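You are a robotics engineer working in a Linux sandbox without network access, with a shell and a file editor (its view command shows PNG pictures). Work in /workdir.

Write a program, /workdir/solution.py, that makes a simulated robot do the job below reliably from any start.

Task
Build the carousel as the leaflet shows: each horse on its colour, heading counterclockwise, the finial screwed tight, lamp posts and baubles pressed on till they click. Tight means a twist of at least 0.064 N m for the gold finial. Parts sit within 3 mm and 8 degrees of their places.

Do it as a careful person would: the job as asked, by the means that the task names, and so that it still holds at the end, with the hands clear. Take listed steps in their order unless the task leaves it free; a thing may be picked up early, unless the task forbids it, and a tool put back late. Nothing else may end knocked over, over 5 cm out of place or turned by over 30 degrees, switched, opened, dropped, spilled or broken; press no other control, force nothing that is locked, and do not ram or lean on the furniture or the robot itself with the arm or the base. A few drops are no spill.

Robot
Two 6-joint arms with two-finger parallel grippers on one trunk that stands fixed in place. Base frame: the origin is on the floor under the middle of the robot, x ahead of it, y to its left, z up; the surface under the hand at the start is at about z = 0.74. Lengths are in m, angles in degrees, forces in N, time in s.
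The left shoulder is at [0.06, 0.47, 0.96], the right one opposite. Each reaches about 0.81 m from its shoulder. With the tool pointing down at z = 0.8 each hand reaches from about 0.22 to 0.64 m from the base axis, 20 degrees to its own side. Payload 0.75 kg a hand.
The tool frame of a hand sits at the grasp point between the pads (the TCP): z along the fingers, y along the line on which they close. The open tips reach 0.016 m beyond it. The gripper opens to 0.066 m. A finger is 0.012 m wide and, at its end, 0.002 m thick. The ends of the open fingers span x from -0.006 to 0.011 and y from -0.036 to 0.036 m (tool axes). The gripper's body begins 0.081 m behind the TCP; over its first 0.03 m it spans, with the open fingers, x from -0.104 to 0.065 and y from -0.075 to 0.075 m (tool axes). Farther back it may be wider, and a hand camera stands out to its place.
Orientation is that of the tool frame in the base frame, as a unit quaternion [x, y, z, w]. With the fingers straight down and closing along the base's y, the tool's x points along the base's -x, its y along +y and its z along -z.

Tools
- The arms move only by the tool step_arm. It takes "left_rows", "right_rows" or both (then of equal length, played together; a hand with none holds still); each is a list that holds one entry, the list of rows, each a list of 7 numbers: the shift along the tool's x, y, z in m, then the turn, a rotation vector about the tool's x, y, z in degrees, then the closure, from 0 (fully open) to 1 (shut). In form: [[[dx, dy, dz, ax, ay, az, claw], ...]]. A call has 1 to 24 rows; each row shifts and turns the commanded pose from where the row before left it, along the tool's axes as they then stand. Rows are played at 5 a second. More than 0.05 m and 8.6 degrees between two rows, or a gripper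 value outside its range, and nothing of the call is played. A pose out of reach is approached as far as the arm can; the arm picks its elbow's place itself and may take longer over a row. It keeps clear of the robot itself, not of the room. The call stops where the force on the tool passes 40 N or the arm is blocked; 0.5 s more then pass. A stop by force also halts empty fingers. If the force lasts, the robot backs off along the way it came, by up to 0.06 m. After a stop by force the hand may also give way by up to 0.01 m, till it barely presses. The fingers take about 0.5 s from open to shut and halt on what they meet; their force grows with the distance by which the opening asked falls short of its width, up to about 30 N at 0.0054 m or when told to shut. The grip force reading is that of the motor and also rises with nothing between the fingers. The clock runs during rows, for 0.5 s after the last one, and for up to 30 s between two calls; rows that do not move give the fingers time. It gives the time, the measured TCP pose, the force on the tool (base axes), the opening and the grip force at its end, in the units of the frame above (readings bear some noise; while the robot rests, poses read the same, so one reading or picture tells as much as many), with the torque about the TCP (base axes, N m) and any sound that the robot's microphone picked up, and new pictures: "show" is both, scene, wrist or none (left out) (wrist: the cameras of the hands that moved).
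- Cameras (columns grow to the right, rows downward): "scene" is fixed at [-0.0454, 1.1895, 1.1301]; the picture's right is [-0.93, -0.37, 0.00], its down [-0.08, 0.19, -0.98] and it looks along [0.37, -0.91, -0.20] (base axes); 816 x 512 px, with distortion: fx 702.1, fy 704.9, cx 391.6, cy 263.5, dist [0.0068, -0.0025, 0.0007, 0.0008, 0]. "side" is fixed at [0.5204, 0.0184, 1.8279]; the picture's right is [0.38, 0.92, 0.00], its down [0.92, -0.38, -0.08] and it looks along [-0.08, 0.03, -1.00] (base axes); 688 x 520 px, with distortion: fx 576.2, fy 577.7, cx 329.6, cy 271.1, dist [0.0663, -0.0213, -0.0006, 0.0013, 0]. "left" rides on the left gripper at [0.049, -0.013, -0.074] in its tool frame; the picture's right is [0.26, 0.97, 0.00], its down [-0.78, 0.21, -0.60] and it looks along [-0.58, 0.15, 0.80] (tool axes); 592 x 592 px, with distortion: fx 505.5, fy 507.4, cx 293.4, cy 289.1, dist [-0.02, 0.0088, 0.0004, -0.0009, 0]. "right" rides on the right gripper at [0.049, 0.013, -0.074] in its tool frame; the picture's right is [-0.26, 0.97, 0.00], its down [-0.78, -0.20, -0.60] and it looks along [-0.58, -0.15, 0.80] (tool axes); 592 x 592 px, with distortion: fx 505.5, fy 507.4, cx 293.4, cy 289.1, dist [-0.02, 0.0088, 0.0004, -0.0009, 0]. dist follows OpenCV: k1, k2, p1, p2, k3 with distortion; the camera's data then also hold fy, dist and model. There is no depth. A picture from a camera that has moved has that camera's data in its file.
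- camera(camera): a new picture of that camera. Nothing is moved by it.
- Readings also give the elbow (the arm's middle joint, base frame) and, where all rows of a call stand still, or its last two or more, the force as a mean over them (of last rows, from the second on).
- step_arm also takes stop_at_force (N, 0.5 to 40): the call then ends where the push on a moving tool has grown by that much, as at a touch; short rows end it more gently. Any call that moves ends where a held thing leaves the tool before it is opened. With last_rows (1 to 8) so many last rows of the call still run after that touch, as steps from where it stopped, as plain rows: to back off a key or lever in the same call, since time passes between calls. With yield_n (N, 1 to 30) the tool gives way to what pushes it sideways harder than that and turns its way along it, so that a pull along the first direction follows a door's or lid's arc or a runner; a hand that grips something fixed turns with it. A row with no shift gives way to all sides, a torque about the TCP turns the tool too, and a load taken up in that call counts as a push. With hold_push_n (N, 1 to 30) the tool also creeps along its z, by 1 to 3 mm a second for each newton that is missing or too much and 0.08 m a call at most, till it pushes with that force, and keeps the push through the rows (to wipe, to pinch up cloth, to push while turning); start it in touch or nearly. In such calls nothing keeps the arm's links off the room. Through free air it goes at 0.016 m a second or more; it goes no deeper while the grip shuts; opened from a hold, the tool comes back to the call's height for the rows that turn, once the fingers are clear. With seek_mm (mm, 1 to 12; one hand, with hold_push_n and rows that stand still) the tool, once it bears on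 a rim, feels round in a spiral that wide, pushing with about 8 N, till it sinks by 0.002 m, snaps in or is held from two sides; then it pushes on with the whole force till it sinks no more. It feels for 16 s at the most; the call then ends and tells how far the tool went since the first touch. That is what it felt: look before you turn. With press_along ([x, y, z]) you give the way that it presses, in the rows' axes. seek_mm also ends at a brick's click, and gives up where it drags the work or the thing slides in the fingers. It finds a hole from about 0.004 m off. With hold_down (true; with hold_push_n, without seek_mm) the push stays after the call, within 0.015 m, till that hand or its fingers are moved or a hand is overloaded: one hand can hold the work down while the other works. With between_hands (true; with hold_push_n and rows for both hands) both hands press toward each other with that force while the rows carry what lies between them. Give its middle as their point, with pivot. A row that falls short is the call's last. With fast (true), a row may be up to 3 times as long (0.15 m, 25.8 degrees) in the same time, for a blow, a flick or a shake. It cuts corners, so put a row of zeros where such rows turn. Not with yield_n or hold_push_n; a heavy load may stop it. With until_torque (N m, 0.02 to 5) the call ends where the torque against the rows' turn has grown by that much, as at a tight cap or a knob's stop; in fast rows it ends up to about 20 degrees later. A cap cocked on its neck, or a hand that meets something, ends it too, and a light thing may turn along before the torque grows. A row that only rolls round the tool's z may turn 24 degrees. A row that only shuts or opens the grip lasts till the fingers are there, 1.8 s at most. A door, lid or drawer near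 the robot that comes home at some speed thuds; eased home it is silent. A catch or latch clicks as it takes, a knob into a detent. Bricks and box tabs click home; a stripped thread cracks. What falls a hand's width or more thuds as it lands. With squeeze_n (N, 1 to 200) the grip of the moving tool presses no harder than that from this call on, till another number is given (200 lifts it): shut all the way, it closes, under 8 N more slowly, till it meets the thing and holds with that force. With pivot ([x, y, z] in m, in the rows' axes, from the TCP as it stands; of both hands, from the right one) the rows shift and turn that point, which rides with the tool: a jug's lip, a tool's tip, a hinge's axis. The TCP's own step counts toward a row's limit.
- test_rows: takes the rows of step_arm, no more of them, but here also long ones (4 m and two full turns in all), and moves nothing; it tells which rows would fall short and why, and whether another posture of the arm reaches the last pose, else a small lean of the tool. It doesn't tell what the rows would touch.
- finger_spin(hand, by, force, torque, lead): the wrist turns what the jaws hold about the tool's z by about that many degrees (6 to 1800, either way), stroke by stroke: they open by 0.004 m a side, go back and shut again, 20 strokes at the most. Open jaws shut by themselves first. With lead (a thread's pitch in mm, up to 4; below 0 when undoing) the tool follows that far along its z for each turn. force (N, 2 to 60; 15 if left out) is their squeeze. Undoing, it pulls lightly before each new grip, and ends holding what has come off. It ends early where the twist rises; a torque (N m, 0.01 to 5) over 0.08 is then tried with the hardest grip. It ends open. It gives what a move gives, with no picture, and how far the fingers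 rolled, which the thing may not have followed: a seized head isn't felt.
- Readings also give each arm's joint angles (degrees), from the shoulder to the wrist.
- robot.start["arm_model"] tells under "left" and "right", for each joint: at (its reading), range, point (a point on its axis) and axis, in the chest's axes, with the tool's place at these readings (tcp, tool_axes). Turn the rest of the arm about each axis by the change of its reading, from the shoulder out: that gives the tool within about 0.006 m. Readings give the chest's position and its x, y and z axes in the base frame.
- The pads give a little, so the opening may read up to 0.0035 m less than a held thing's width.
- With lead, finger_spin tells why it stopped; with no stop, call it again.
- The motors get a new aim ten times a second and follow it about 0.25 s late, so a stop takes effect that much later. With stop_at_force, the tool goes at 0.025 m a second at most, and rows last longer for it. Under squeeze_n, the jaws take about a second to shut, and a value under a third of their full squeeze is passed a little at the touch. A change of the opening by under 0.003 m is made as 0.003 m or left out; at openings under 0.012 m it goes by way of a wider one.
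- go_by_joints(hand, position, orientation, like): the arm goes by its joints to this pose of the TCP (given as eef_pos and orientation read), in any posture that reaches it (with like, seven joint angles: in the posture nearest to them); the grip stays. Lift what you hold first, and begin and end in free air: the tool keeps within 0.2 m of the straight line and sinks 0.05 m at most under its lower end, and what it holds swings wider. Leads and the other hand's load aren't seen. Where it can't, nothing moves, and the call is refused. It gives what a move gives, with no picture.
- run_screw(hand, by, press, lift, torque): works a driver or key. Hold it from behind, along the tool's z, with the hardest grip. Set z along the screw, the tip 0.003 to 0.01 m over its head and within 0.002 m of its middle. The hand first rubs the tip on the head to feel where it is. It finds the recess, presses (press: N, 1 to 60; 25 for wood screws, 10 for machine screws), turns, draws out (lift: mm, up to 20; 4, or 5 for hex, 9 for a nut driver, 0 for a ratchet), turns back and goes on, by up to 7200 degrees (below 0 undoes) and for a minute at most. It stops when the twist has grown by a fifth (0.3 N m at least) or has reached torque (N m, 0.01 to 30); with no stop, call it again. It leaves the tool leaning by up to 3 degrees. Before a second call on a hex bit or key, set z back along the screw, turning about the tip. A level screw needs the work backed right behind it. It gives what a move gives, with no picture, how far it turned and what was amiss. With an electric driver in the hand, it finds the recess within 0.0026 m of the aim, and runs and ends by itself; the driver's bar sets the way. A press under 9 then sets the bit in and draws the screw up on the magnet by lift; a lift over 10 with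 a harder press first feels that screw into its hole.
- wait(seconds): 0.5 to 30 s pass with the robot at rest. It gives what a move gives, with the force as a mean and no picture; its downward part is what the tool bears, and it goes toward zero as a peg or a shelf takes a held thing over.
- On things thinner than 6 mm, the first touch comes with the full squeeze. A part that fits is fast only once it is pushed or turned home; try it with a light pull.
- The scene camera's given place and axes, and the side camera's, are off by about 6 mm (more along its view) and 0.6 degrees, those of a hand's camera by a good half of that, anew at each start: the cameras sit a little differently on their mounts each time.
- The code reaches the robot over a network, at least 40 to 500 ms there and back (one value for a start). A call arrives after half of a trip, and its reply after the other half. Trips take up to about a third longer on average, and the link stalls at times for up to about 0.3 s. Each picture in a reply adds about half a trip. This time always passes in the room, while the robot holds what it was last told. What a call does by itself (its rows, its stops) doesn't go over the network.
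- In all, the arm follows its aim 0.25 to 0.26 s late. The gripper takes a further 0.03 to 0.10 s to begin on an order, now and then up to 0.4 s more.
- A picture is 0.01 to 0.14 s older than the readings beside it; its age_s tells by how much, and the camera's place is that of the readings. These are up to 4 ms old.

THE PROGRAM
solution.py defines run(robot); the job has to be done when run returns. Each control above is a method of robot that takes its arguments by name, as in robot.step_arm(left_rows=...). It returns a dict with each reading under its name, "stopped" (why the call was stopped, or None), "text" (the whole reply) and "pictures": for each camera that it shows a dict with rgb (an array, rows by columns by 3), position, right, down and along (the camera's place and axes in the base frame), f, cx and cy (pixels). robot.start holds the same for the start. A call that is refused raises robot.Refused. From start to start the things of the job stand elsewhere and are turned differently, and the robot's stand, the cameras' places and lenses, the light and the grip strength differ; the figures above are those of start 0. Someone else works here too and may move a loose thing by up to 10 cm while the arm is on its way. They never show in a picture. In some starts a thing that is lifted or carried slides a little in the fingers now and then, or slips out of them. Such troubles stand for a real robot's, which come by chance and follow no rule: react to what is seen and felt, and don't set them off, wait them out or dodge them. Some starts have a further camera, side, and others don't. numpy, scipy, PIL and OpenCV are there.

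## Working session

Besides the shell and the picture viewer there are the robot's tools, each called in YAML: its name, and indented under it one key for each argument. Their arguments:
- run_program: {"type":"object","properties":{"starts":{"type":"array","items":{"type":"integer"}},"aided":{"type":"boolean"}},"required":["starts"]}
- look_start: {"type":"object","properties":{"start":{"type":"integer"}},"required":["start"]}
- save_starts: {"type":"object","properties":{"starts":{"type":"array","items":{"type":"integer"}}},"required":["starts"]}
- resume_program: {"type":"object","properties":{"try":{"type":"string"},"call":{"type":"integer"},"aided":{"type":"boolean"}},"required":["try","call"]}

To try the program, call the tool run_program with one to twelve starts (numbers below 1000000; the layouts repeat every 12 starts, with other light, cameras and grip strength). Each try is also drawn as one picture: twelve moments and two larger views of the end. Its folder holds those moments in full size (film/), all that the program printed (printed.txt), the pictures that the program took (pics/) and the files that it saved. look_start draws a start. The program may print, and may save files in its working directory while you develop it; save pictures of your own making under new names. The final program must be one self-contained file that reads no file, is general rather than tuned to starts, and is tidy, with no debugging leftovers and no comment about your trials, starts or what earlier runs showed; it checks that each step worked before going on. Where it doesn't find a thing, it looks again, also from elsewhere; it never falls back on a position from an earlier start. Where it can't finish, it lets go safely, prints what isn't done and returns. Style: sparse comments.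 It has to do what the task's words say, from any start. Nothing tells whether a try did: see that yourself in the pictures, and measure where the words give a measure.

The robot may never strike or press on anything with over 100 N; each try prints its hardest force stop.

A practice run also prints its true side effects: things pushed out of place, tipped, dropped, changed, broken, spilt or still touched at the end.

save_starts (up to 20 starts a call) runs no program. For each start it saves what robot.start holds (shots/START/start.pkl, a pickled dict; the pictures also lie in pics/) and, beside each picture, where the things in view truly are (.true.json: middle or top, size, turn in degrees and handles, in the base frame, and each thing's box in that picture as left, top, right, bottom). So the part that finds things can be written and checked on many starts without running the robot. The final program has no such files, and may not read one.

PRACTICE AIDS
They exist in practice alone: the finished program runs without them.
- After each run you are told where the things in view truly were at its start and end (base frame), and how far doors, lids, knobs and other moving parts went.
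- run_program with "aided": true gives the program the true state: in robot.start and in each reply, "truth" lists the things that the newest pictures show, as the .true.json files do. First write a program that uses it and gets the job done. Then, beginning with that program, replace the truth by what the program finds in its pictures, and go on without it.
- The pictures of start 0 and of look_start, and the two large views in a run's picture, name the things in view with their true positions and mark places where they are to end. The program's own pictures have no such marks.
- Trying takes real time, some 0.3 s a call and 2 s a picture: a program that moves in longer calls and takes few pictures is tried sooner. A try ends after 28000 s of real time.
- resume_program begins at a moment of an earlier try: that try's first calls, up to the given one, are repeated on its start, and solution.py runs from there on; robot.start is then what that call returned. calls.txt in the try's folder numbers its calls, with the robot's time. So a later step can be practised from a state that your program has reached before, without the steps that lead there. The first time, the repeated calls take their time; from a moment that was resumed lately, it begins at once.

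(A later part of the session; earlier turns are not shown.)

```bash
cd /workdir && for s in 205 215; do echo "=== $s"; ls runs/043_start$s | head -20; tail -70 runs/043_start$s/ev.txt | cut -c1-220; done
```

```text
=== 205
calls.txt
ck_0134.9.pkl
ck_0456.9.pkl
ck_0564.6.pkl
ck_0656.6.pkl
ck_0754.0.pkl
ck_0845.0.pkl
ck_0900.0.pkl
ck_0959.4.pkl
ck_1022.8.pkl
ck_1047.5.pkl
ck_1105.7.pkl
ck_1178.8.pkl
ck_1253.7.pkl
ck_1334.0.pkl
ck_1343.8.pkl
ck_1353.1.pkl
ck_1359.7.pkl
ck_1368.0.pkl
ck_1433.1.pkl
 749 t1420  sink -> True (-0.4,-0.4,-0.7)
 757 t1433  view_of -> canopy [true-(-0.1,-0.8,0.3) tilt0 yaw3 vs tilt0 yaw2]
 757 t1433  inspect -> (-0.1,-0.5,0.1) [-0.1  0.2  0.5] [true-(0.0,-0.3,0.2) tilt0 yaw3 vs tilt0 yaw3]
 757 t1433 step 11 finial ck=1433.1 cpu141 wall2021 mem515
 757 t1433  true_up ck=1433.1
 762 t1441   view_of -> canopy [true-(-0.2,0.1,0.3) tilt0 yaw3 vs tilt0 yaw2]
 762 t1441  grasp finial (-27.6,312.2,-26.3) l az -113 lean 32 roll 7 camunder op35
 766 t1448   sight -> (-27.3,312.7,-25.8) [true-(0.3,-0.7,-0.2) tilt86 yaw-125 vs tilt85 yaw69]
 772 t1459   feel_hold -> op22.4 [true-(-0.6,-0.2,0.3) tilt86 yaw-121 vs tilt85 yaw75]
 781 t1476  line_up -> az -36 lean 54 roll 0 camover [true-(0.4,-0.9,0.6) tilt0 yaw151 vs tilt0 yaw-27]
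 785 t1486  peck -> False (1.8,-1.2,9.7)
 791 t1495  TROUBLE the canopy is not to be seen in its place @ step set_in enter line_up watch register
 791 t1495 withdraw 
 793 t1497  set_aside left
 793 t1497   put_down (-155.2,188.3,-40.3) tilt54 (2,)
 801 t1510    STOPPED land/n3 stopped in row 8 (left hand): the force on the tool passed its limit at 40 N (the readings are from after the stop); the commanded pose is now the measured one
 801 t1510    TROUBLE the left arm was stopped @ set_aside put_down poise land play take_stock
 801 t1510 withdraw 
 802 t1511  set_aside left
 802 t1511   put_down (-187.0,188.5,-38.1) tilt86 ()
 810 t1527 find 
 810 t1527 step 11 finial ck=1526.7 cpu146 wall2180 mem515
 810 t1527  true_up ck=1526.7
 816 t1537   TROUBLE the canopy is not to be seen in its place @ persist step true_up view_of watch register
 816 t1537 withdraw 
 818 t1542 find 
 818 t1542 step 11 finial ck=1541.7 cpu147 wall2195 mem515
 818 t1542  true_up ck=1541.7
 823 t1551   TROUBLE the canopy is not to be seen in its place @ persist step true_up view_of watch register
 823 t1551 withdraw 
 825 t1555 find 
 825 t1555 step 11 finial ck=1555.4 cpu148 wall2209 mem515
 825 t1555  true_up ck=1555.4
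 830 t1564   TROUBLE the canopy is not to be seen in its place @ persist step true_up view_of watch register
 830 t1564 withdraw 
 832 t1569 find 
 832 t1569 step 11 finial ck=1569.1 cpu149 wall2223 mem515
 832 t1569  true_up ck=1569.1
 837 t1578   TROUBLE the canopy is not to be seen in its place @ persist step true_up view_of watch register
 837 t1578 withdraw 
 839 t1583 find 
 839 t1583 step 11 finial ck=1582.8 cpu150 wall2237 mem515
 839 t1583  true_up ck=1582.8
 844 t1592   TROUBLE the canopy is not to be seen in its place @ persist step true_up view_of watch register
 844 t1592 withdraw 
 846 t1597 find 
 846 t1597 step 11 finial ck=1596.7 cpu151 wall2251 mem515
 846 t1597  true_up ck=1596.7
 851 t1606   TROUBLE the canopy is not to be seen in its place @ persist step true_up view_of watch register
 851 t1606 withdraw 
 853 t1610 find 
 853 t1610 step 11 finial ck=1610.4 cpu152 wall2265 mem515
 853 t1610  true_up ck=1610.4
 858 t1620   TROUBLE the canopy is not to be seen in its place @ persist step true_up view_of watch register
 858 t1620 withdraw 
 860 t1624 find 
 860 t1624 step 11 finial ck=1624.2 cpu153 wall2281 mem515
 860 t1624  true_up ck=1624.2
 865 t1633   TROUBLE the canopy is not to be seen in its place @ persist step true_up view_of watch register
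 865 t1633 withdraw 
 867 t1638 find 
 867 t1638 step 11 finial ck=1637.9 cpu154 wall2296 mem515
 867 t1638  true_up ck=1637.9
 872 t1648   TROUBLE the canopy is not to be seen in its place @ persist step true_up view_of watch register
 872 t1648 withdraw 
 874 t1652 find 
 874 t1652 step 11 finial ck=1652.0 cpu155 wall2309 mem515
 874 t1652  true_up ck=1652.0
 879 t1661   TROUBLE the canopy is not to be seen in its place @ persist step true_up view_of watch register
 879 t1661 END the canopy is not to be seen in its place cpu156
=== 215
calls.txt
ck_0131.6.pkl
ck_0332.9.pkl
ck_0421.1.pkl
ck_0514.5.pkl
ck_0568.7.pkl
ck_0668.3.pkl
ck_0723.2.pkl
ck_0796.6.pkl
ck_0868.9.pkl
ck_0944.1.pkl
ck_1022.8.pkl
ck_1133.6.pkl
ck_1149.8.pkl
ck_1158.3.pkl
ck_1171.0.pkl
ck_1182.9.pkl
ck_1196.0.pkl
ck_1219.2.pkl
ck_1286.0.pkl
 704 t1286  inspect -> (-0.0,-0.6,0.4) [ 0.   0.2 -0. ] [true-(0.5,-0.0,0.3) tilt0 yaw-178 vs tilt0 yaw91]
 704 t1286 step 11 finial ck=1286.0 cpu144 wall1862 mem485
 704 t1286  true_up ck=1286.0
 709 t1294   view_of -> canopy [true-(-0.7,-0.4,0.2) tilt0 yaw-178 vs tilt0 yaw91]
 709 t1294  grasp finial (21.8,357.3,-33.8) l az -48 lean 52 roll 1 camunder op35
 714 t1305   sight -> (22.5,357.8,-33.1) [true-(-0.5,0.2,0.1) tilt0 yaw91 vs tilt0 yaw0]
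 720 t1315   feel_hold -> op22.2 [true-(0.3,-0.1,0.3) tilt0 yaw91 vs tilt0 yaw0]
 731 t1329  line_up -> az -62 lean 54 roll 0 camunder [true-(-0.1,0.5,-0.3) tilt0 yaw77 vs tilt0 yaw-13]
 735 t1339  peck -> True (0.3,-0.1,-0.4)
 742 t1351  line_up -> az -62 lean 52 roll 0 camunder [true-(-0.4,-0.2,1.6) tilt1 yaw77 vs tilt1 yaw-13]
 746 t1361  peck -> False (0.2,-1.0,1.8)
 751 t1367  TROUBLE the canopy is not to be seen in its place @ step set_in enter line_up watch register
 751 t1367 withdraw 
 753 t1370  set_aside left
 753 t1370   put_down (-30.7,401.2,-40.3) tilt54 (2,)
 757 t1377    STOPPED land/n3 stopped in row 9 (left hand): the force on the tool passed its limit at 41 N (the readings are from after the stop); the commanded pose is now the measured one
 757 t1377    TROUBLE the left arm was stopped @ set_aside put_down poise land play take_stock
 757 t1377 withdraw 
 758 t1378  set_aside left
 758 t1378   put_down (-178.5,-1.5,-38.2) tilt86 ()
 768 t1396 find 
 768 t1396 step 11 finial ck=1395.7 cpu152 wall2033 mem485
 768 t1396  true_up ck=1395.7
 774 t1405   TROUBLE the canopy is not to be seen in its place @ persist step true_up view_of watch register
 774 t1405 withdraw 
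 776 t1409 find 
 776 t1409 step 11 finial ck=1409.2 cpu153 wall2047 mem485
 776 t1409  true_up ck=1409.2
 781 t1417   TROUBLE the canopy is not to be seen in its place @ persist step true_up view_of watch register
 781 t1417 withdraw 
 783 t1421 find 
 783 t1421 step 11 finial ck=1421.3 cpu154 wall2060 mem485
 783 t1421  true_up ck=1421.3
 788 t1429   TROUBLE the canopy is not to be seen in its place @ persist step true_up view_of watch register
 788 t1429 withdraw 
 790 t1434 find 
 790 t1434 step 11 finial ck=1433.6 cpu155 wall2073 mem485
 790 t1434  true_up ck=1433.6
 795 t1442   TROUBLE the canopy is not to be seen in its place @ persist step true_up view_of watch register
 795 t1442 withdraw 
 797 t1446 find 
 797 t1446 step 11 finial ck=1445.7 cpu155 wall2086 mem485
 797 t1446  true_up ck=1445.7
 802 t1454   TROUBLE the canopy is not to be seen in its place @ persist step true_up view_of watch register
 802 t1454 withdraw 
 804 t1458 find 
 804 t1458 step 11 finial ck=1457.8 cpu156 wall2099 mem485
 804 t1458  true_up ck=1457.8
 809 t1466   TROUBLE the canopy is not to be seen in its place @ persist step true_up view_of watch register
 809 t1466 withdraw 
 811 t1470 find 
 811 t1470 step 11 finial ck=1470.2 cpu157 wall2112 mem485
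 811 t1470  true_up ck=1470.2
 816 t1478   TROUBLE the canopy is not to be seen in its place @ persist step true_up view_of watch register
 816 t1478 withdraw 
 818 t1482 find 
 818 t1482 step 11 finial ck=1482.4 cpu158 wall2125 mem485
 818 t1482  true_up ck=1482.4
 823 t1490   TROUBLE the canopy is not to be seen in its place @ persist step true_up view_of watch register
 823 t1490 withdraw 
 825 t1495 find 
 825 t1495 step 11 finial ck=1494.6 cpu159 wall2138 mem485
 825 t1495  true_up ck=1494.6
 830 t1503   TROUBLE the canopy is not to be seen in its place @ persist step true_up view_of watch register
 830 t1503 withdraw 
 832 t1507 find 
 832 t1507 step 11 finial ck=1506.9 cpu160 wall2151 mem485
 832 t1507  true_up ck=1506.9
 837 t1515   TROUBLE the canopy is not to be seen in its place @ persist step true_up view_of watch register
 837 t1515 END the canopy is not to be seen in its place cpu161
```

```bash
cd /workdir && cat src/85_fitting.py
```

```text
# ---------------------------------------------------------------- fitting parts

AIM_SPOTS = combos(*[np.arange(-2, 2.01, 0.1) * MM] * 2).T
TENON_TURNS = np.array([0, 0, 3, -3, 5.5, -5.5]) * DEG
PINCH_FORCES, FOOT_FORCES = (6, 9, 12, 15, 18, 18), (6, 9, 12, 15, 18, 21, 24, 24)
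POST_FOOT, POST_STEM, THREAD = np.array([12.5, 18, 6]) * MM
FINIAL_OPENING, FINIAL_SQUEEZE, FINIAL_TORQUE = FINIAL.width + FINGER_ROOM, 20, 0.09


class Seat:
    """The place of a part on the deck, or on the part that carries it."""

    def __init__(self, offset, carrier=None):
        self.offset, self.carrier = offset, carrier

    @property
    def base(self):
        return (self.carrier.shape, self.carrier.pose) if self.carrier else DECK_IN_PLACE

    @property
    def pose(self):
        return self.base[1] @ self.offset


class Fitter(Hands):
    """Sets parts into their seats with one hand while the other hand's camera watches."""

    def watch_posts(self, watcher, points):
        """Postures from which the free arm's camera sees these points, their costs and the costs of pairing them."""
        worker, middle = self.other(watcher), points.mean(0)
        drops = np.linspace(0, worker.part.kind.mouth + LINE_UP, 3) if worker.part else [0]
        hanging = [(shape, raised(pose, -drop)) for shape, pose in limbs(worker) + burden(worker) for drop in drops]
        terrain = Terrain(self.scenery, self.things(), hanging)
        q, sights, cost = viewpoints(watcher, middle, (0.15, 0.18, 0.22, 0.27), terrain, 22 * MM)
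        eyes, blockers = (watcher.tool(q) @ watcher.mount)[:, :3, 3], self.things() + limbs(worker)
        hidden = np.mean([cast(p, unit(eyes - p), blockers)[0] < norm(eyes - p, axis=1) for p in points], 0)
        cost = 0.3 * cost + 8 * hidden + 10 * norm(eyes - middle, axis=1) + 8 * (sights[:, 2] + 0.5) ** 2
        level = unit(sights[:, :2])
        return q, cost, 4 * (level @ level.T) ** 2 + 0.1 * norm(q - q[:, None], axis=2)

    def witness(self, watcher):
        view = watcher.look()
        view.screens += limbs(self.other(watcher))[:3]
        view.cover([])
        return view

    def place_canopy(self, canopy, pose):
        for part in (*self.those(FITTED, BAUBLE), canopy):
            part.pose = pose @ inv(canopy.pose) @ part.pose

    def register(self, views, seat):
        """Sets the poses of these views right by the thing that bears the seat."""
        if seat.carrier and seat.carrier.kind is CANOPY:
            pose, quality = self.measure(seat.carrier, seat.carrier.pose, views, (1, 1, 0.3, 1, 1, 5))
            if quality < 0.25:
                raise Trouble("the canopy is not to be seen in its place")
            self.place_canopy(seat.carrier, pose)
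        shape, pose = seat.base
        others = [thing for thing in self.things() if thing[0] is not shape] + sum(map(burden, self.arms), [])
        stiffness = np.diag(np.repeat([1 / (1.5 * MM), 1 / (0.5 * DEG)], 3) ** 2)
        for view in views:
            seen = fit_shape(shape, pose, [view], lambda p: (stiffness, gap(p, pose)), others, (10, 6, 4, 3, 2, 2))[0]
            view.pose = pose @ inv(seen) @ view.pose
            view.screens = [(screen, pose @ inv(seen) @ place) for screen, place in view.screens]
        return views

    def watch(self, watcher, points, seat):
        """Two views of these points from different sides."""
        self.open_wide(watcher)
        q, cost, pairing = self.watch_posts(watcher, points)
        partners = (cost + pairing).min(1, initial=np.inf)
        first = self.move_to_best(watcher, q, cost + partners + 1e-3 * norm(q - watcher.q, axis=1))
        view = self.witness(watcher)
        self.move_to_best(watcher, q, cost + pairing[first])
        return self.register([view, self.witness(watcher)], seat)

    def approach(self, arm, seat):
        kind = arm.part.kind
        cost, _, goal = best_pose(arm, seat.pose[None], self.terrain(), 2 * MM, rise=kind.mouth + LINE_UP)
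        if not np.isfinite(cost):
            raise Trouble(f"the {kind.name} cannot be brought to its place in this grip")
        self.hover(arm, raised(goal, kind.mouth) @ inv(arm.hold))

    def line_up(self, arm, seat):
        """Holds the part just over its seat and has the other hand measure how it sits; gives its goal."""
        part, mouth = arm.part, arm.part.kind.mouth
        arm.glide(raised(facing(part.kind.period, arm.held(), seat.pose), mouth + LINE_UP) @ inv(arm.hold))
        views = self.watch(self.other(arm), apply(seat.pose, [(0, 0, mouth + z * MM) for z in (0, 12, 24)]), seat)
        if not self.refit_hold(arm, views, lambda start: self.measure(part, start, views)):
            raise Trouble(f"the {part.kind.name} does not sit well in the hand")
        if part.kind in COLUMNS:
            arm.hold = inv(arm.tool()) @ self.square_up(part, arm.held(), views)
        return facing(part.kind.period, arm.held(), seat.pose)

    def peck(self, arm, goal):
        """Sets the part lightly on the likeliest spots, one after the other, till it sinks in.

        The finial is set down only once, as its thread could catch on the way to the next spot."""
        kind, foot = arm.part.kind, arm.hold[:3, 3]
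        mouth, depth = raised(goal, kind.mouth), np.clip(0.45 * kind.mouth, 2.8 * MM, 4.5 * MM)
        bite = min(0.76 * depth, 0.6 * kind.mouth)
        arm.poise(raised(mouth, 4 * MM) @ inv(arm.hold), foot, 0.8 * MM, 3)
        odds, drift = bell(AIM_SPOTS, 0.5 * MM), np.zeros(2)
        for angle in [0] if kind is FINIAL else TENON_TURNS * (kind in COLUMNS):
            spot = AIM_SPOTS[cv2.GaussianBlur(odds.reshape(41, 41), (0, 0), 3).argmax()]
            arm.land(shift(*spot - drift, -depth) @ mouth @ turn(Z, angle) @ inv(arm.hold))
            offset = (arm.held() - mouth)[:3, 3]
            if -bite - 0.2 * MM < offset[2] < 2.2 * MM - depth:
                arm.play([arm.aim + arm.give(1.5 * DOWN, foot)] * 2)
            if (arm.held() - mouth)[2, 3] < -bite:
                return True
            drift += 0.4 * (offset[:2] - spot)
            odds *= 1 - 0.9 * bell(AIM_SPOTS - offset[:2], 0.33 * MM)
        return False

    def enter(self, arm, seat):
        """Gets the part into its seat, as far as it goes without force; gives the pose that it has when home."""
        kind = arm.part.kind
        self.approach(arm, seat)
        for _ in range(6):
            goal = self.line_up(arm, seat)
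            if norm(gap(arm.held(), goal)[3:]) > 7 * DEG:
                arm.lift(LINE_UP)
                self.approach(arm, seat)
            elif self.peck(arm, goal):
                views, held = self.register([self.witness(self.other(arm))], seat), arm.held()
                pose, quality = refine(kind, held, views, self.things(), anchored(kind, held, (1, 1, 3, 4, 4, 1)))
                goal = facing(0, held, shift(*(held - goal)[:2, 3]) @ goal)
                entered = quality > 0.3 and (pose - seat.pose)[2, 3] < max(kind.mouth - 1.2 * MM, 1.2 * MM)
                if entered and self.sink(arm, goal):
                    return goal
        raise Trouble(f"the {kind.name} does not go in")

    def sink(self, arm, goal):
        """Slides a part down into its seat; False if it sticks."""
        for height in np.arange(0, arm.part.kind.mouth, 12 * MM)[::-1]:
            arm.glide(raised(goal, height) @ inv(arm.hold), pace=4 * MM)
            if (arm.held() - goal)[2, 3] > height + 12 * MM:
                break
        arm.play([arm.aim + arm.give(2 * DOWN, arm.hold[:3, 3])] * 2)
        return (arm.held() - goal)[2, 3] < 5 * MM

    def clicked(self):
        return any(arm.clicked for arm in self.arms)

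    def hush(self):
        for arm in self.arms:
            arm.clicked = False

    def press(self, arm, point, floor, forces, centring):
        """Presses with a point of the tool, force after force, till there is a click or it sinks to the place `floor`.

        `centring` is the share of its sideways drift that is made good each time, so that a tall part does not jam."""
        aim = arm.aim
        with suppress(Trouble):
            for force in forces:
                offset = apply(arm.tool(), [point])[0] - floor
                if self.clicked() or offset[2] < 0:
                    break
                aim = aim + centring * (arm.joints(shift(*-offset[:2]) @ arm.tool(), arm.q) - arm.q)
                arm.play([aim + arm.give(force * DOWN, point)] * 2)

    def view_of(self, part, seat):
        watcher = max(self.arms, key=lambda arm: norm(arm.tool()[:2, 3] - part.pose[:2, 3]))
        return self.watch(watcher, apply(part.pose, part.shape.points[:5]), seat)

    def inspect(self, part, seat):
        """Measures a part that has been let go; gives how far it is from its seat, as a nudge."""
        views = self.view_of(part, seat)
        part.pose, quality = self.measure(part, part.pose, views, (1.5, 1.5, 2, 4, 4, 5))
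        if quality < 0.35:
            part.state = MISSING
            raise Trouble(f"the {part.kind.name} is not in its place")
        if part.kind is LOWER:
            part.pose = self.square_up(part, part.pose, views)
        middle = shift(*part.shape.middle)
        return gap(facing(part.kind.period, part.pose, seat.pose) @ middle, part.pose @ middle)

    @contextmanager
    def astride(self, arm, tool, opening, tall=0.0):
        """Brings the open fingers down about a fitted part, and afterwards takes them off it whatever has happened.

        `tall` is how much farther than usual the part stands up between them."""
        arm.rest(2, opening)
        self.hover(arm, raised(tool, tall))
        arm.poise(raised(tool, tall + 8 * MM), PAD_END, 1.5 * MM, 3)
        arm.land(tool)
        arm.confirm(tool, 3 * MM)
        try:
            yield
        finally:
            arm.rest(2, opening, squeeze_n=200)
            arm.lift(tall + HOVER)

    def grip_in_place(self, part):
        """The arm, the tool's pose and the opening with which to grip a fitted part."""
        cost, *grip = best_grip(part, self.arms, self.terrain(part), SLANT_COSTS[:, None], (np.inf, np.inf))
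        if not np.isfinite(cost):
            raise Trouble(f"no hand gets at the {part.kind.name}")
        return grip

    def low_grip(self, post):
        """Like `grip_in_place`, but so that the fingertips bear on a lamp post's foot and cannot slide."""
        corners, opening = shift(*PAD_END) @ shift(-5.5 * MM * np.clip(SLANTS / (25 * DEG), -1, 1)), POST.width + FINGER_ROOM
        tools = raised(post.pose, POST_FOOT) @ SPINS @ inv(corners @ turn(Y, np.pi - SLANTS))[:, None]
        costs = np.array([effort(arm, tools, self.terrain(post), opening) for arm in self.arms]) + 3 * SLANT_COSTS[:, None]
        if not np.isfinite(costs.min()):
            raise Trouble("no hand gets at the foot of the lamp post")
        side, slant, spin = np.unravel_index(costs.argmin(), costs.shape)
        return self.arms[side], tools[slant, spin], opening

    def pinch(self, part, grip, forces, centring=0.0, tall=0.0):
        """Grips a part on its peg, in another way each time, and presses it down."""
        arm, tool, opening = grip
        foot = (inv(tool) @ part.pose)[:3, 3]
        arm.rest(2, opening)
        self.hover(arm, raised(tool, tall))
        seen, quality = self.measure(part, part.pose, [self.witness(arm)], (2, 2, 0.7, 1, 1, 1))
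        tool = shift(*(seen - part.pose)[:3, 3] * (quality > 0.35)) @ tool
        with self.astride(arm, tool, opening, tall):
            arm.rest(5, 0)
            self.press(arm, foot, apply(tool, [foot])[0] + (6 * MM + tall / 4) * DOWN, forces, centring)
            arm.slacken()
        arm.mishaps.append(arm.joints(tool))

    def true_up(self, lead, tolerance):
        """Turns the canopy lightly by its hub till it is square with the deck, but for this lead."""
        canopy = self.those(FITTED, CANOPY)[0]
        for _ in range(3):
            self.view_of(canopy, Seat(np.eye(4), canopy))
            angle = wrap(lead - np.arctan2(*canopy.pose[1::-1, 0]), CANOPY.period)
            if abs(angle) < tolerance:
                break
            arm, tool, opening = self.grip_in_place(canopy)
            with self.astride(arm, tool, opening):
                arm.rest(8, 0, squeeze_n=5)
                arm.glide(canopy.pose @ turn(Z, angle) @ inv(canopy.pose) @ tool)
            self.place_canopy(canopy, canopy.pose @ turn(Z, angle))

    def screw(self, finial, seat):
        """Turns the finial down till it withstands the torque."""
        terrain, home = self.terrain(finial), raised(upright(seat.pose), -THREAD)
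        arm, tools = max(((arm, longest_stroke(arm, raised(home, 2 * MM), hold, terrain))
                          for hold in holds(FINIAL)[::-1] for arm in self.arms), key=lambda stroke: len(stroke[1]))
        if len(tools) < 5:
            raise Trouble("no hand can turn the finial")
        with self.astride(arm, raised(tools[0], finial.pose[2, 3] - home[2, 3]), FINIAL_OPENING):
            self.wind(arm, finial, home, tools)

    def resistance(self, arm, tools):
        """Turns the hand through these poses; gives the mean torque that it then bears."""
        arm.glide(*tools)
        torques = [arm.wrench[5]]
        for _ in range(2):
            arm.rest()
            torques.append(arm.wrench[5])
        return np.mean(torques)

    def wind(self, arm, finial, home, tools):
        """Turns stroke by stroke, first with open fingers, till the torque twice in a row is well over that of free turning.

        The last strokes are short, as the fingers slide on the tight finial and would then lever it aside."""
        free, firm, short = [], 0, 0
        for count in range(8 * len(SPINS) // len(tools) + 40):
            pose, quality = self.measure(finial, finial.pose, [self.witness(arm)], (1.5, 1.5, 2, 2, 2, 2))
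            if quality < 0.35:
                raise Trouble("the finial is not to be seen")
            left, idle = np.clip(pose[2, 3] - home[2, 3], 0, THREAD), count < 3
            finial.pose, stroke = raised(home, left), raised(tools, left - MM)
            short += bool(short or left < 0.9 * MM)
            if not idle:
                arm.rest(4, 0, squeeze_n=FINIAL_SQUEEZE + max(short - 28, 0))
                if abs(arm.opening - 23 * MM) > 2.4 * MM:
                    raise Trouble("the fingers have missed the finial")
            torque = self.resistance(arm, stroke[1:4])
            firm = firm + 1 if not idle and torque > np.percentile(free, 70) + FINIAL_TORQUE else 0
            if firm >= 2 and left < 1.5 * MM:
                return
            if idle or not (short or firm):
                free.append(torque)
            if idle or short or firm:
                stroke = stroke[:4]
            arm.glide(*stroke[4:])
            arm.rest(2, FINIAL_OPENING, squeeze_n=200)
            arm.glide(*raised(stroke[::-1], MM))
        raise Trouble("the finial does not get tight")
```

```bash
cd /workdir && cat src/90_builder.py src/80_hands.py
```

```text
# ---------------------------------------------------------------- the leaflet

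QUARTERS = turn(Z, np.arange(4) * 90 * DEG)
# The canopy is set a little ahead, as screwing the finial down takes it along.
CANOPY_LEAD = 2.5 * DEG
# The kind of part, the kind that carries it and its pose on that.
STEPS = [*((POST, None, QUARTERS[k] @ shift(47 * MM, 47 * MM)) for k in (0, 3, 1, 2)),
         *((HORSES[k], None, QUARTERS[k] @ shift(48 * MM, 0, -10 * MM) @ QUARTERS[1]) for k in (0, 1, 3, 2)),
         (LOWER, None, shift(z=-10 * MM)),
         (UPPER, LOWER, shift(z=40 * MM)),
         (CANOPY, UPPER, shift(z=50 * MM) @ turn(Z, CANOPY_LEAD)),
         (FINIAL, CANOPY, shift(z=46 * MM + THREAD)),
         *((BAUBLE, CANOPY, QUARTERS[k] @ shift(54 * MM, 0, 21.7 * MM)) for k in (0, 1, 3, 2))]
AWKWARD = 7


def built_before(kind):
    """The (shape, pose) pairs of all that will stand when the last part of this kind is fetched."""
    last = max(index for index, step in enumerate(STEPS) if step[0] is kind)
    things, poses = [DECK_IN_PLACE], {None: np.eye(4)}
    for fitted, carrier, offset in STEPS[:last]:
        poses[fitted] = poses[carrier] @ offset
        things.append((fitted.shape, poses[fitted]))
    return things


class Builder(Fitter):
    """Works through the leaflet's steps."""

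    def __init__(self, robot):
        super().__init__(robot)
        self.done = 0

    def grip_cost(self, part, terrain=None):
        return best_grip(part, self.arms, terrain or self.terrain(part))[0]

    def move_aside(self, part):
        _, arm, tool, opening = best_grip(part, self.arms, self.terrain(part))
        if self.grasp(arm, part, tool, opening):
            self.set_aside(arm)

    def push(self, arm, stroke):
        """Lowers the part in the hand to one pose, slides it to another and back, and lifts it."""
        self.carry(arm, stroke[0])
        start, end = stroke @ inv(arm.hold)
        arm.poise(raised(start, 6 * MM), arm.hold[:3, 3], 1.5 * MM, 3)
        arm.land(start)
        arm.confirm(start, 4 * MM)
        arm.glide(end, pace=4 * MM)
        arm.glide(raised(start, MM), pace=8 * MM)
        arm.lift(HOVER)

    def rake(self, part):
        """Pushes a part that no hand gets at into the open, with the foot of a horse."""
        horses = [horse for horse in self.those(LOOSE, *HORSES) if horse is not part and self.grip_cost(horse) < AWKWARD]
        if not horses:
            raise Trouble(f"no hand gets at the {part.kind.name}")
        base = self.nearer(part.middle).base[:2, 3]
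        horse, arm = min(horses, key=lambda h: abs(norm(h.middle[:2] - base) - 0.45) - h.pose[2, 2]), None
        for _ in range(14):
            terrain = self.terrain(part, horse)
            strokes, shifts, costs = Raking(part, self.arms, terrain).pushes(horse.shape)
            totals = costs + [(efforts(horse.kind, stroke, self.arms, terrain, RELEASE_ROOM).mean(1)
                               + SLANT_COSTS[:, None]).min() for stroke in strokes]
            if not np.isfinite(totals).any():
                raise Trouble(f"the {part.kind.name} cannot be pushed")
            if arm:
                as_held = costs + effort(arm, strokes @ inv(arm.hold), terrain, arm.opening).mean(1)
                if as_held.min() < totals.min() + 3.5:
                    totals = as_held
                else:
                    self.set_aside(arm)
                    arm = None
            index = totals.argmin()
            arm = arm or self.fetch(horse, strokes[index])
            self.push(arm, strokes[index])
            part.pose, part.state = shift(*shifts[index]) @ part.pose, MISSING
            self.find()
            if part.state != LOOSE or self.grip_cost(part) < AWKWARD - 2:
                break
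        self.set_aside(arm)

    def open_up(self, part):
        """Makes a part easier to get at, by moving a neighbour that is in the way or else by raking it out."""
        neighbours = [p for p in self.those(LOOSE) if p is not part and self.grip_cost(p) < AWKWARD]
        cost, _, tool, opening = best_grip(part, self.arms, self.terrain(part, *neighbours))
        if cost < AWKWARD:
            blockers = [p for p in neighbours
                        if not Terrain(self.scenery - 1, [(p.shape, p.pose)]).clears(tool[None], opening, 5 * MM)]
        else:
            blockers = [p for p in neighbours if norm(p.middle - part.middle) < 0.1 and not p.moves]
        if blockers:
            self.move_aside(min(blockers, key=lambda p: norm(p.middle - part.middle)))
        else:
            self.rake(part)

    def make_way(self):
        """Brings those parts into the open that would be hard to get at once the carousel is growing."""
        for _ in range(24):
            shut_in = [part for part in self.those(LOOSE)
                       if part.kind not in (POST, *HORSES) and remote(part.middle, self.arms)
                       or self.grip_cost(part, Terrain(self.scenery, built_before(part.kind))) > AWKWARD]
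            if not shut_in:
                return
            cost, part = min(((self.grip_cost(part), part) for part in shut_in), key=lambda option: option[0])
            if cost < AWKWARD:
                self.move_aside(part)
            else:
                self.open_up(part)

    def choose(self, kind):
        """The loose part of this kind that is easiest to take."""
        for _ in range(4):
            parts = self.those(LOOSE, kind)
            if not parts:
                raise Trouble(f"no {kind.name} is to be found")
            cost, part = min(((self.grip_cost(part), part) for part in parts), key=lambda option: option[0])
            if np.isfinite(cost):
                return part
            self.open_up(part)
        raise Trouble(f"no hand gets at the {kind.name}")

    def set_in(self, kind, seat):
        """Fetches a part and leaves it in its seat."""
        part = self.choose(kind)
        if kind in COLUMNS:
            self.examine(part)
        arm = self.fetch(part, seat.pose[None])
        self.hush()
        goal = self.enter(arm, seat)
        if kind in (POST, BAUBLE):
            with suppress(NoWay):
                self.move(self.other(arm), PARKED)
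            self.press(arm, arm.hold[:3, 3], goal[:3, 3] + (3 if kind is POST else 6) * MM * DOWN, PINCH_FORCES,
                       0.6 * (kind is POST))
        self.let_go(arm, part, facing(kind.period, goal, seat.pose), FITTED)
        return part

    def step(self, kind, carrier, offset):
        """Does one step of the leaflet, or what is left of it, and checks it."""
        if kind is FINIAL:
            self.true_up(CANOPY_LEAD, 3 * DEG)
        seat = Seat(offset, carrier and self.those(FITTED, carrier)[0])
        there = [part for part in self.those(FITTED, kind) if norm((part.pose - seat.pose)[:3, 3]) < 0.02]
        part = there[0] if there else self.set_in(kind, seat)
        if kind in (POST, BAUBLE) and self.clicked():
            return
        miss = self.inspect(part, seat)
        if kind is CANOPY:
            miss[5] = 0
        if kind is FINIAL:
            miss[2] = max(miss[2], 0)
        if norm(miss[:3]) > 2.6 * MM or norm(miss[3:]) > 4.5 * DEG:
            part.state = LOOSE
            raise Trouble(f"the {kind.name} does not sit well")
        if kind is FINIAL:
            self.screw(part, seat)
        elif kind in (POST, BAUBLE):
            if kind is POST:
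                self.pinch(part, self.low_grip(part), FOOT_FORCES, 0.6, POST_STEM)
            else:
                self.pinch(part, self.grip_in_place(part), PINCH_FORCES)
            if not self.clicked():
                raise Trouble(f"the {kind.name} does not click")
            part.pose = seat.pose

    def withdraw(self):
        """Lifts the hands out of the work, empties them and takes them clear."""
        for arm in self.arms:
            if np.abs(arm.q - PARKED).max() > 6 * DEG:
                arm.lift(HOVER / 2 + (arm.part.kind.mouth if arm.part else 0))
        for arm in self.arms:
            if arm.part:
                self.set_aside(arm)
        for arm in sorted(self.arms, key=lambda arm: -norm(arm.tool()[:2, 3])):
            with suppress(NoWay):
                self.park(arm)

    def persist(self, job, *arguments, tries=12):
        for arm in self.arms:
            arm.mishaps = []
        for attempt in range(1, tries + 1):
            try:
                if attempt > 1:
                    self.withdraw()
                    self.find()
                return job(*arguments)
            except Trouble as trouble:
                print(f"Trouble: {trouble}.")
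                if attempt == tries:
                    raise

    def build(self):
        self.survey()
        self.persist(self.make_way)
        for step in STEPS:
            # The fingers work between the horses for the columns, so these are checked again before they are roofed in.
            rechecks = [earlier for earlier in STEPS if step[0] is CANOPY and earlier[0] in HORSES]
            for arguments in (*rechecks, step):
                self.persist(self.step, *arguments)
            self.done += 1
        self.persist(self.true_up, 0, 2 * DEG)


def run(robot):
    builder = Builder(robot)
    try:
        builder.build()
        outcome = "The carousel is built."
    except Exception as trouble:
        undone = [kind.name for kind, _, _ in STEPS[builder.done:]] or ["squaring the canopy with the deck"]
        outcome = f"Giving up: {trouble}. Not done: {', '.join(undone)}."
    with suppress(Trouble, robot.Refused):
        builder.persist(builder.withdraw, tries=3)
    print(outcome)

# ---------------------------------------------------------------- picking up and putting down

HELD_SPREAD = 3, 0.5, 3, 3, 10, 3
PINCH = shift(PAD_END[0], 0, 10 * MM)


def clamped(shape, hold, opening):
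    """A part's pose in the hand once the pads have centred it and set its axis square to them or along them."""
    axis, lengthwise = hold[:3, 2], abs(opening + MM - 2 * shape.middle[2]) < 3 * MM
    squaring = twist(np.r_[0, 0, 0, between(axis, axis * ((0, 1, 0) if lengthwise else (1, 0, 1)))])
    hold = PINCH @ squaring @ inv(PINCH) @ hold
    return shift(y=-apply(hold, [shape.middle])[0, 1]) @ hold


class Hands(Bench):
    """Picks parts up, measures how they sit in the hand and puts them down."""

    def measure(self, part, pose, views, spread=(3, 3, 3, 5, 5, 5)):
        """Fits a part to close views, from about this pose; gives the pose and how good it is."""
        kind, things = part.kind, self.things(part)
        spread = (*spread[:5], 0.7) if kind in COLUMNS else spread
        starts = pose @ turn(Z, np.array([0, -6, 6] if kind is CANOPY else [0]) * DEG)
        return best_fit(refine(kind, start, views, things, anchored(kind, start, spread), (10, 6, 4, 3, 2, 2))
                        for start in starts)

    def square_up(self, column, pose, views, trust=0.15):
        """A column's pose with the turn of its square ends measured anew."""
        turned = squared(column.kind, pose, views, self.things(column), trust)
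        return self.measure(column, turned, views, (1, 1, 1, 2, 2, 2))[0]

    def examine(self, column):
        """Finds out how the square ends of a loose column are turned."""
        if socketed(column.pose):
            column.pose = shift(*column.pose[:3, 3])
            return
        arm, end = self.nearer(column.middle), column.pose[:3, 3]
        toward = unit(column.pose[:2, 2] + 0.3 * (end - arm.base[:3, 3])[:2])
        views = self.look_round(arm, [(end, 0.18, unit(turn(Z, side * 40 * DEG)[:3, :2] @ toward + 0.5 * DOWN), 0.02)
                                      for side in (-1, 1)])
        self.sight(column, views)
        column.pose = self.square_up(column, column.pose, views, 0)

    def go_over(self, arm, tool):
        """Takes a hand to a posture short of a grip from which its camera sees the part."""
        back, rise = combos(range(0, 70, 20), range(10, 120, 10)) * MM
        tools = raised(tool @ shift(z=-back), rise)
        q = arm.joints(tools, arm.joints(tool))
        aside = np.arccos(unit((inv(tools @ arm.mount) @ tool @ PINCH)[:, :3, 3])[:, 2])
        costs = 0.3 * np.minimum(arm.cost(q), 30) + 50 * (np.abs(back - 0.04) + rise) + 15 * np.maximum(aside - 22 * DEG, 0)
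        free = self.terrain().passes(arm, q, 12 * MM) & (norm(arm.tool(q) - tools, axis=(1, 2)) < 0.02)
        self.move_to_best(arm, q[free], costs[free])

    def grasp(self, arm, part, tool, opening):
        """Takes a part with this pose of the hand and lifts it; False if a close look shows that it lies otherwise."""
        self.park(self.other(arm))
        self.open_wide(arm)
        known, middle = part.pose, shift(*part.shape.middle)
        try:
            self.go_over(arm, tool)
            self.sight(part, [arm.look()])
        except Trouble:
            arm.mishaps.append(arm.joints(tool))
            raise
        if (norm(gap(known @ middle, part.pose @ middle).reshape(2, 3), axis=1) > (5 * MM, 10 * DEG)).any():
            return False
        tool = part.pose @ inv(known) @ tool
        above = max(arm.tool()[2, 3] - tool[2, 3], 0.02)
        arm.glide(raised(tool, above), raised(tool, 15 * MM), opening=opening)
        arm.poise(raised(tool, 5 * MM), PAD_END, 2 * MM, 2)
        arm.land(tool)
        arm.confirm(tool, min(3 + len(arm.mishaps), 6) * MM)
        hold = inv(arm.tool()) @ part.pose
        arm.rest(5, 0)
        arm.part, arm.hold, part.state = part, clamped(part.shape, hold, arm.opening), HELD
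        arm.lift(above)
        if part.kind not in HORSES:
            self.feel_hold(arm)
        elif arm.opening > 5 * MM:
            raise Trouble("the fingers have missed the horse's pole")
        return True

    def refit_hold(self, arm, views, fit):
        """Measures how the part sits in the hand, even if it has slid or swung there or is held end for end.

        False if it is not made out."""
        bulk = BULKS.get(arm.part.kind)
        ways = np.array([arm.hold] if bulk is None else [arm.hold, arm.hold @ bulk @ turn(X, np.pi) @ inv(bulk)])
        fits = [fit(pose) for pose in arm.tool() @ ways]
        if best_fit(fits)[1] < 0.6:
            x, z, swing = RANDOM.normal(0, (5 * MM, 5 * MM, 25 * DEG * len(ways)), (1500, 3)).T
            poses = arm.tool() @ PINCH @ shift(x, 0, z) @ turn(Y, swing) @ inv(PINCH) @ RANDOM.choice(ways, len(x))
            fits += [fit(pose) for pose in poses[np.argsort(-likeness(arm.part.shape, poses, views))[:3]]]
        pose, quality = best_fit([(fits[0][0], fits[0][1] + 0.03), *fits])
        if quality > 0.35:
            arm.hold = inv(arm.tool()) @ pose
        return quality > 0.35

    def feel_hold(self, arm):
        """Measures the hold with the hand's own camera."""
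        view, kind = arm.look(), arm.part.kind
        view.cover([])
        self.refit_hold(arm, [view], lambda start: refine(
            kind, start, [view], [], anchored(kind, start, HELD_SPREAD, arm.tool() @ PINCH), (16, 10, 6, 4, 3)))

    def hover(self, arm, tool):
        """Brings a hand over this pose, as high as suits the arm."""
        self.park(self.other(arm))
        heights = np.linspace(HOVER, LINE_UP, 5)
        q = arm.joints(raised(tool, heights), arm.joints(tool))
        self.move(arm, q[np.argmin(np.minimum(arm.cost(q), 9) - 40 * heights)])

    def carry(self, arm, pose):
        """Brings the part in a hand over this pose. A horse swings easily about its thin pole and is measured there."""
        self.hover(arm, pose @ inv(arm.hold))
        if arm.part.kind in HORSES:
            before = arm.hold
            self.feel_hold(arm)
            if norm(gap(before, arm.hold)[3:]) > 10 * DEG:
                raise Trouble(f"the {arm.part.kind.name} has swung in the fingers")

    def let_go(self, arm, part, pose, state):
        part.pose, part.state, arm.part = pose, state, None
        part.moves += 1
        with suppress(Trouble):
            arm.slacken()
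        width = max(arm.opening + MM, part.kind.width)
        roomy = self.terrain(part).clears(raised(arm.tool(), 4 * MM)[None], width + FINGER_ROOM)[0]
        arm.rest(3, width + (FINGER_ROOM if roomy else RELEASE_ROOM))
        arm.lift(HOVER, pace=0.01)

    def put_down(self, arm, pose, state=LOOSE):
        self.carry(arm, pose)
        tool = pose @ inv(arm.hold)
        arm.poise(raised(tool, 7 * MM), PAD_END, 2 * MM, 2)
        arm.land(raised(tool, (0.3 if arm.part.kind in HORSES else -3) * MM))
        arm.confirm(raised(tool, -MM), 10 * MM)
        self.let_go(arm, arm.part, pose, state)

    def set_aside(self, arm):
        """Puts the part in this hand down in the open: at rest if that can be done, or else to be looked for."""
        part, terrain = arm.part, self.terrain()
        part.pose = arm.held()
        places = resting_places(part, self.arms, terrain)
        cost, _, place = best_pose(arm, places, terrain, FINGER_ROOM, 2.0 * (part.kind is POST) * places[:, 2, 2])
        if np.isfinite(cost):
            return self.put_down(arm, place)
        turns = turn(Z, np.arange(0, 360, 30) * DEG)[:, None] @ [part.pose, turn(Y, np.pi) @ arm.hold]
        turns[..., :3, 3] = 0
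        places = [shift(*spot) @ turns for spot in free_spots(part.shape.radius, self.arms, terrain)]
        places = dropped(part.shape, np.reshape(places, (-1, 4, 4)) @ shift(*-part.shape.middle))
        places = raised(places, np.array([[0], [5], [10]]) * MM).reshape(-1, 4, 4)
        cost, _, place = best_pose(arm, places, terrain, FINGER_ROOM, 300 * apply(places, [part.shape.middle])[:, 0, 2])
        if not np.isfinite(cost):
            raise Trouble(f"there is no place to put the {part.kind.name} down")
        self.put_down(arm, place, MISSING)
        self.find()

    def fetch(self, part, goals):
        """Ends with the part in a hand that can bring it to each of the goals; gives that arm."""
        for _ in range(7):
            terrain = self.terrain(part)
            route = Route(part, goals, self.arms, terrain)
            if part.state != LOOSE or not np.isfinite(route.cost):
                raise Trouble(f"no hand can bring the {part.kind.name} to its place")
            rise = part.kind.mouth + LINE_UP
            planned = effort(route.arm, goals @ inv(part.pose) @ route.tool, terrain, part.kind.width + RELEASE_ROOM, rise)
            if self.grasp(route.arm, part, route.tool, route.opening):
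                direct = np.mean([best_pose(route.arm, goal[None], terrain, RELEASE_ROOM, rise=rise)[0] for goal in goals])
                if part.kind in HORSES:
                    direct = min(direct, planned.mean())
                onward, _, place = best_pose(route.arm, route.places, terrain, FINGER_ROOM, route.worth)
                if np.isfinite(direct) and direct < onward + 1:
                    return route.arm
                if np.isfinite(onward):
                    self.put_down(route.arm, place)
                else:
                    self.set_aside(route.arm)
        raise Trouble(f"the {part.kind.name} does not come into a useful grip")
```

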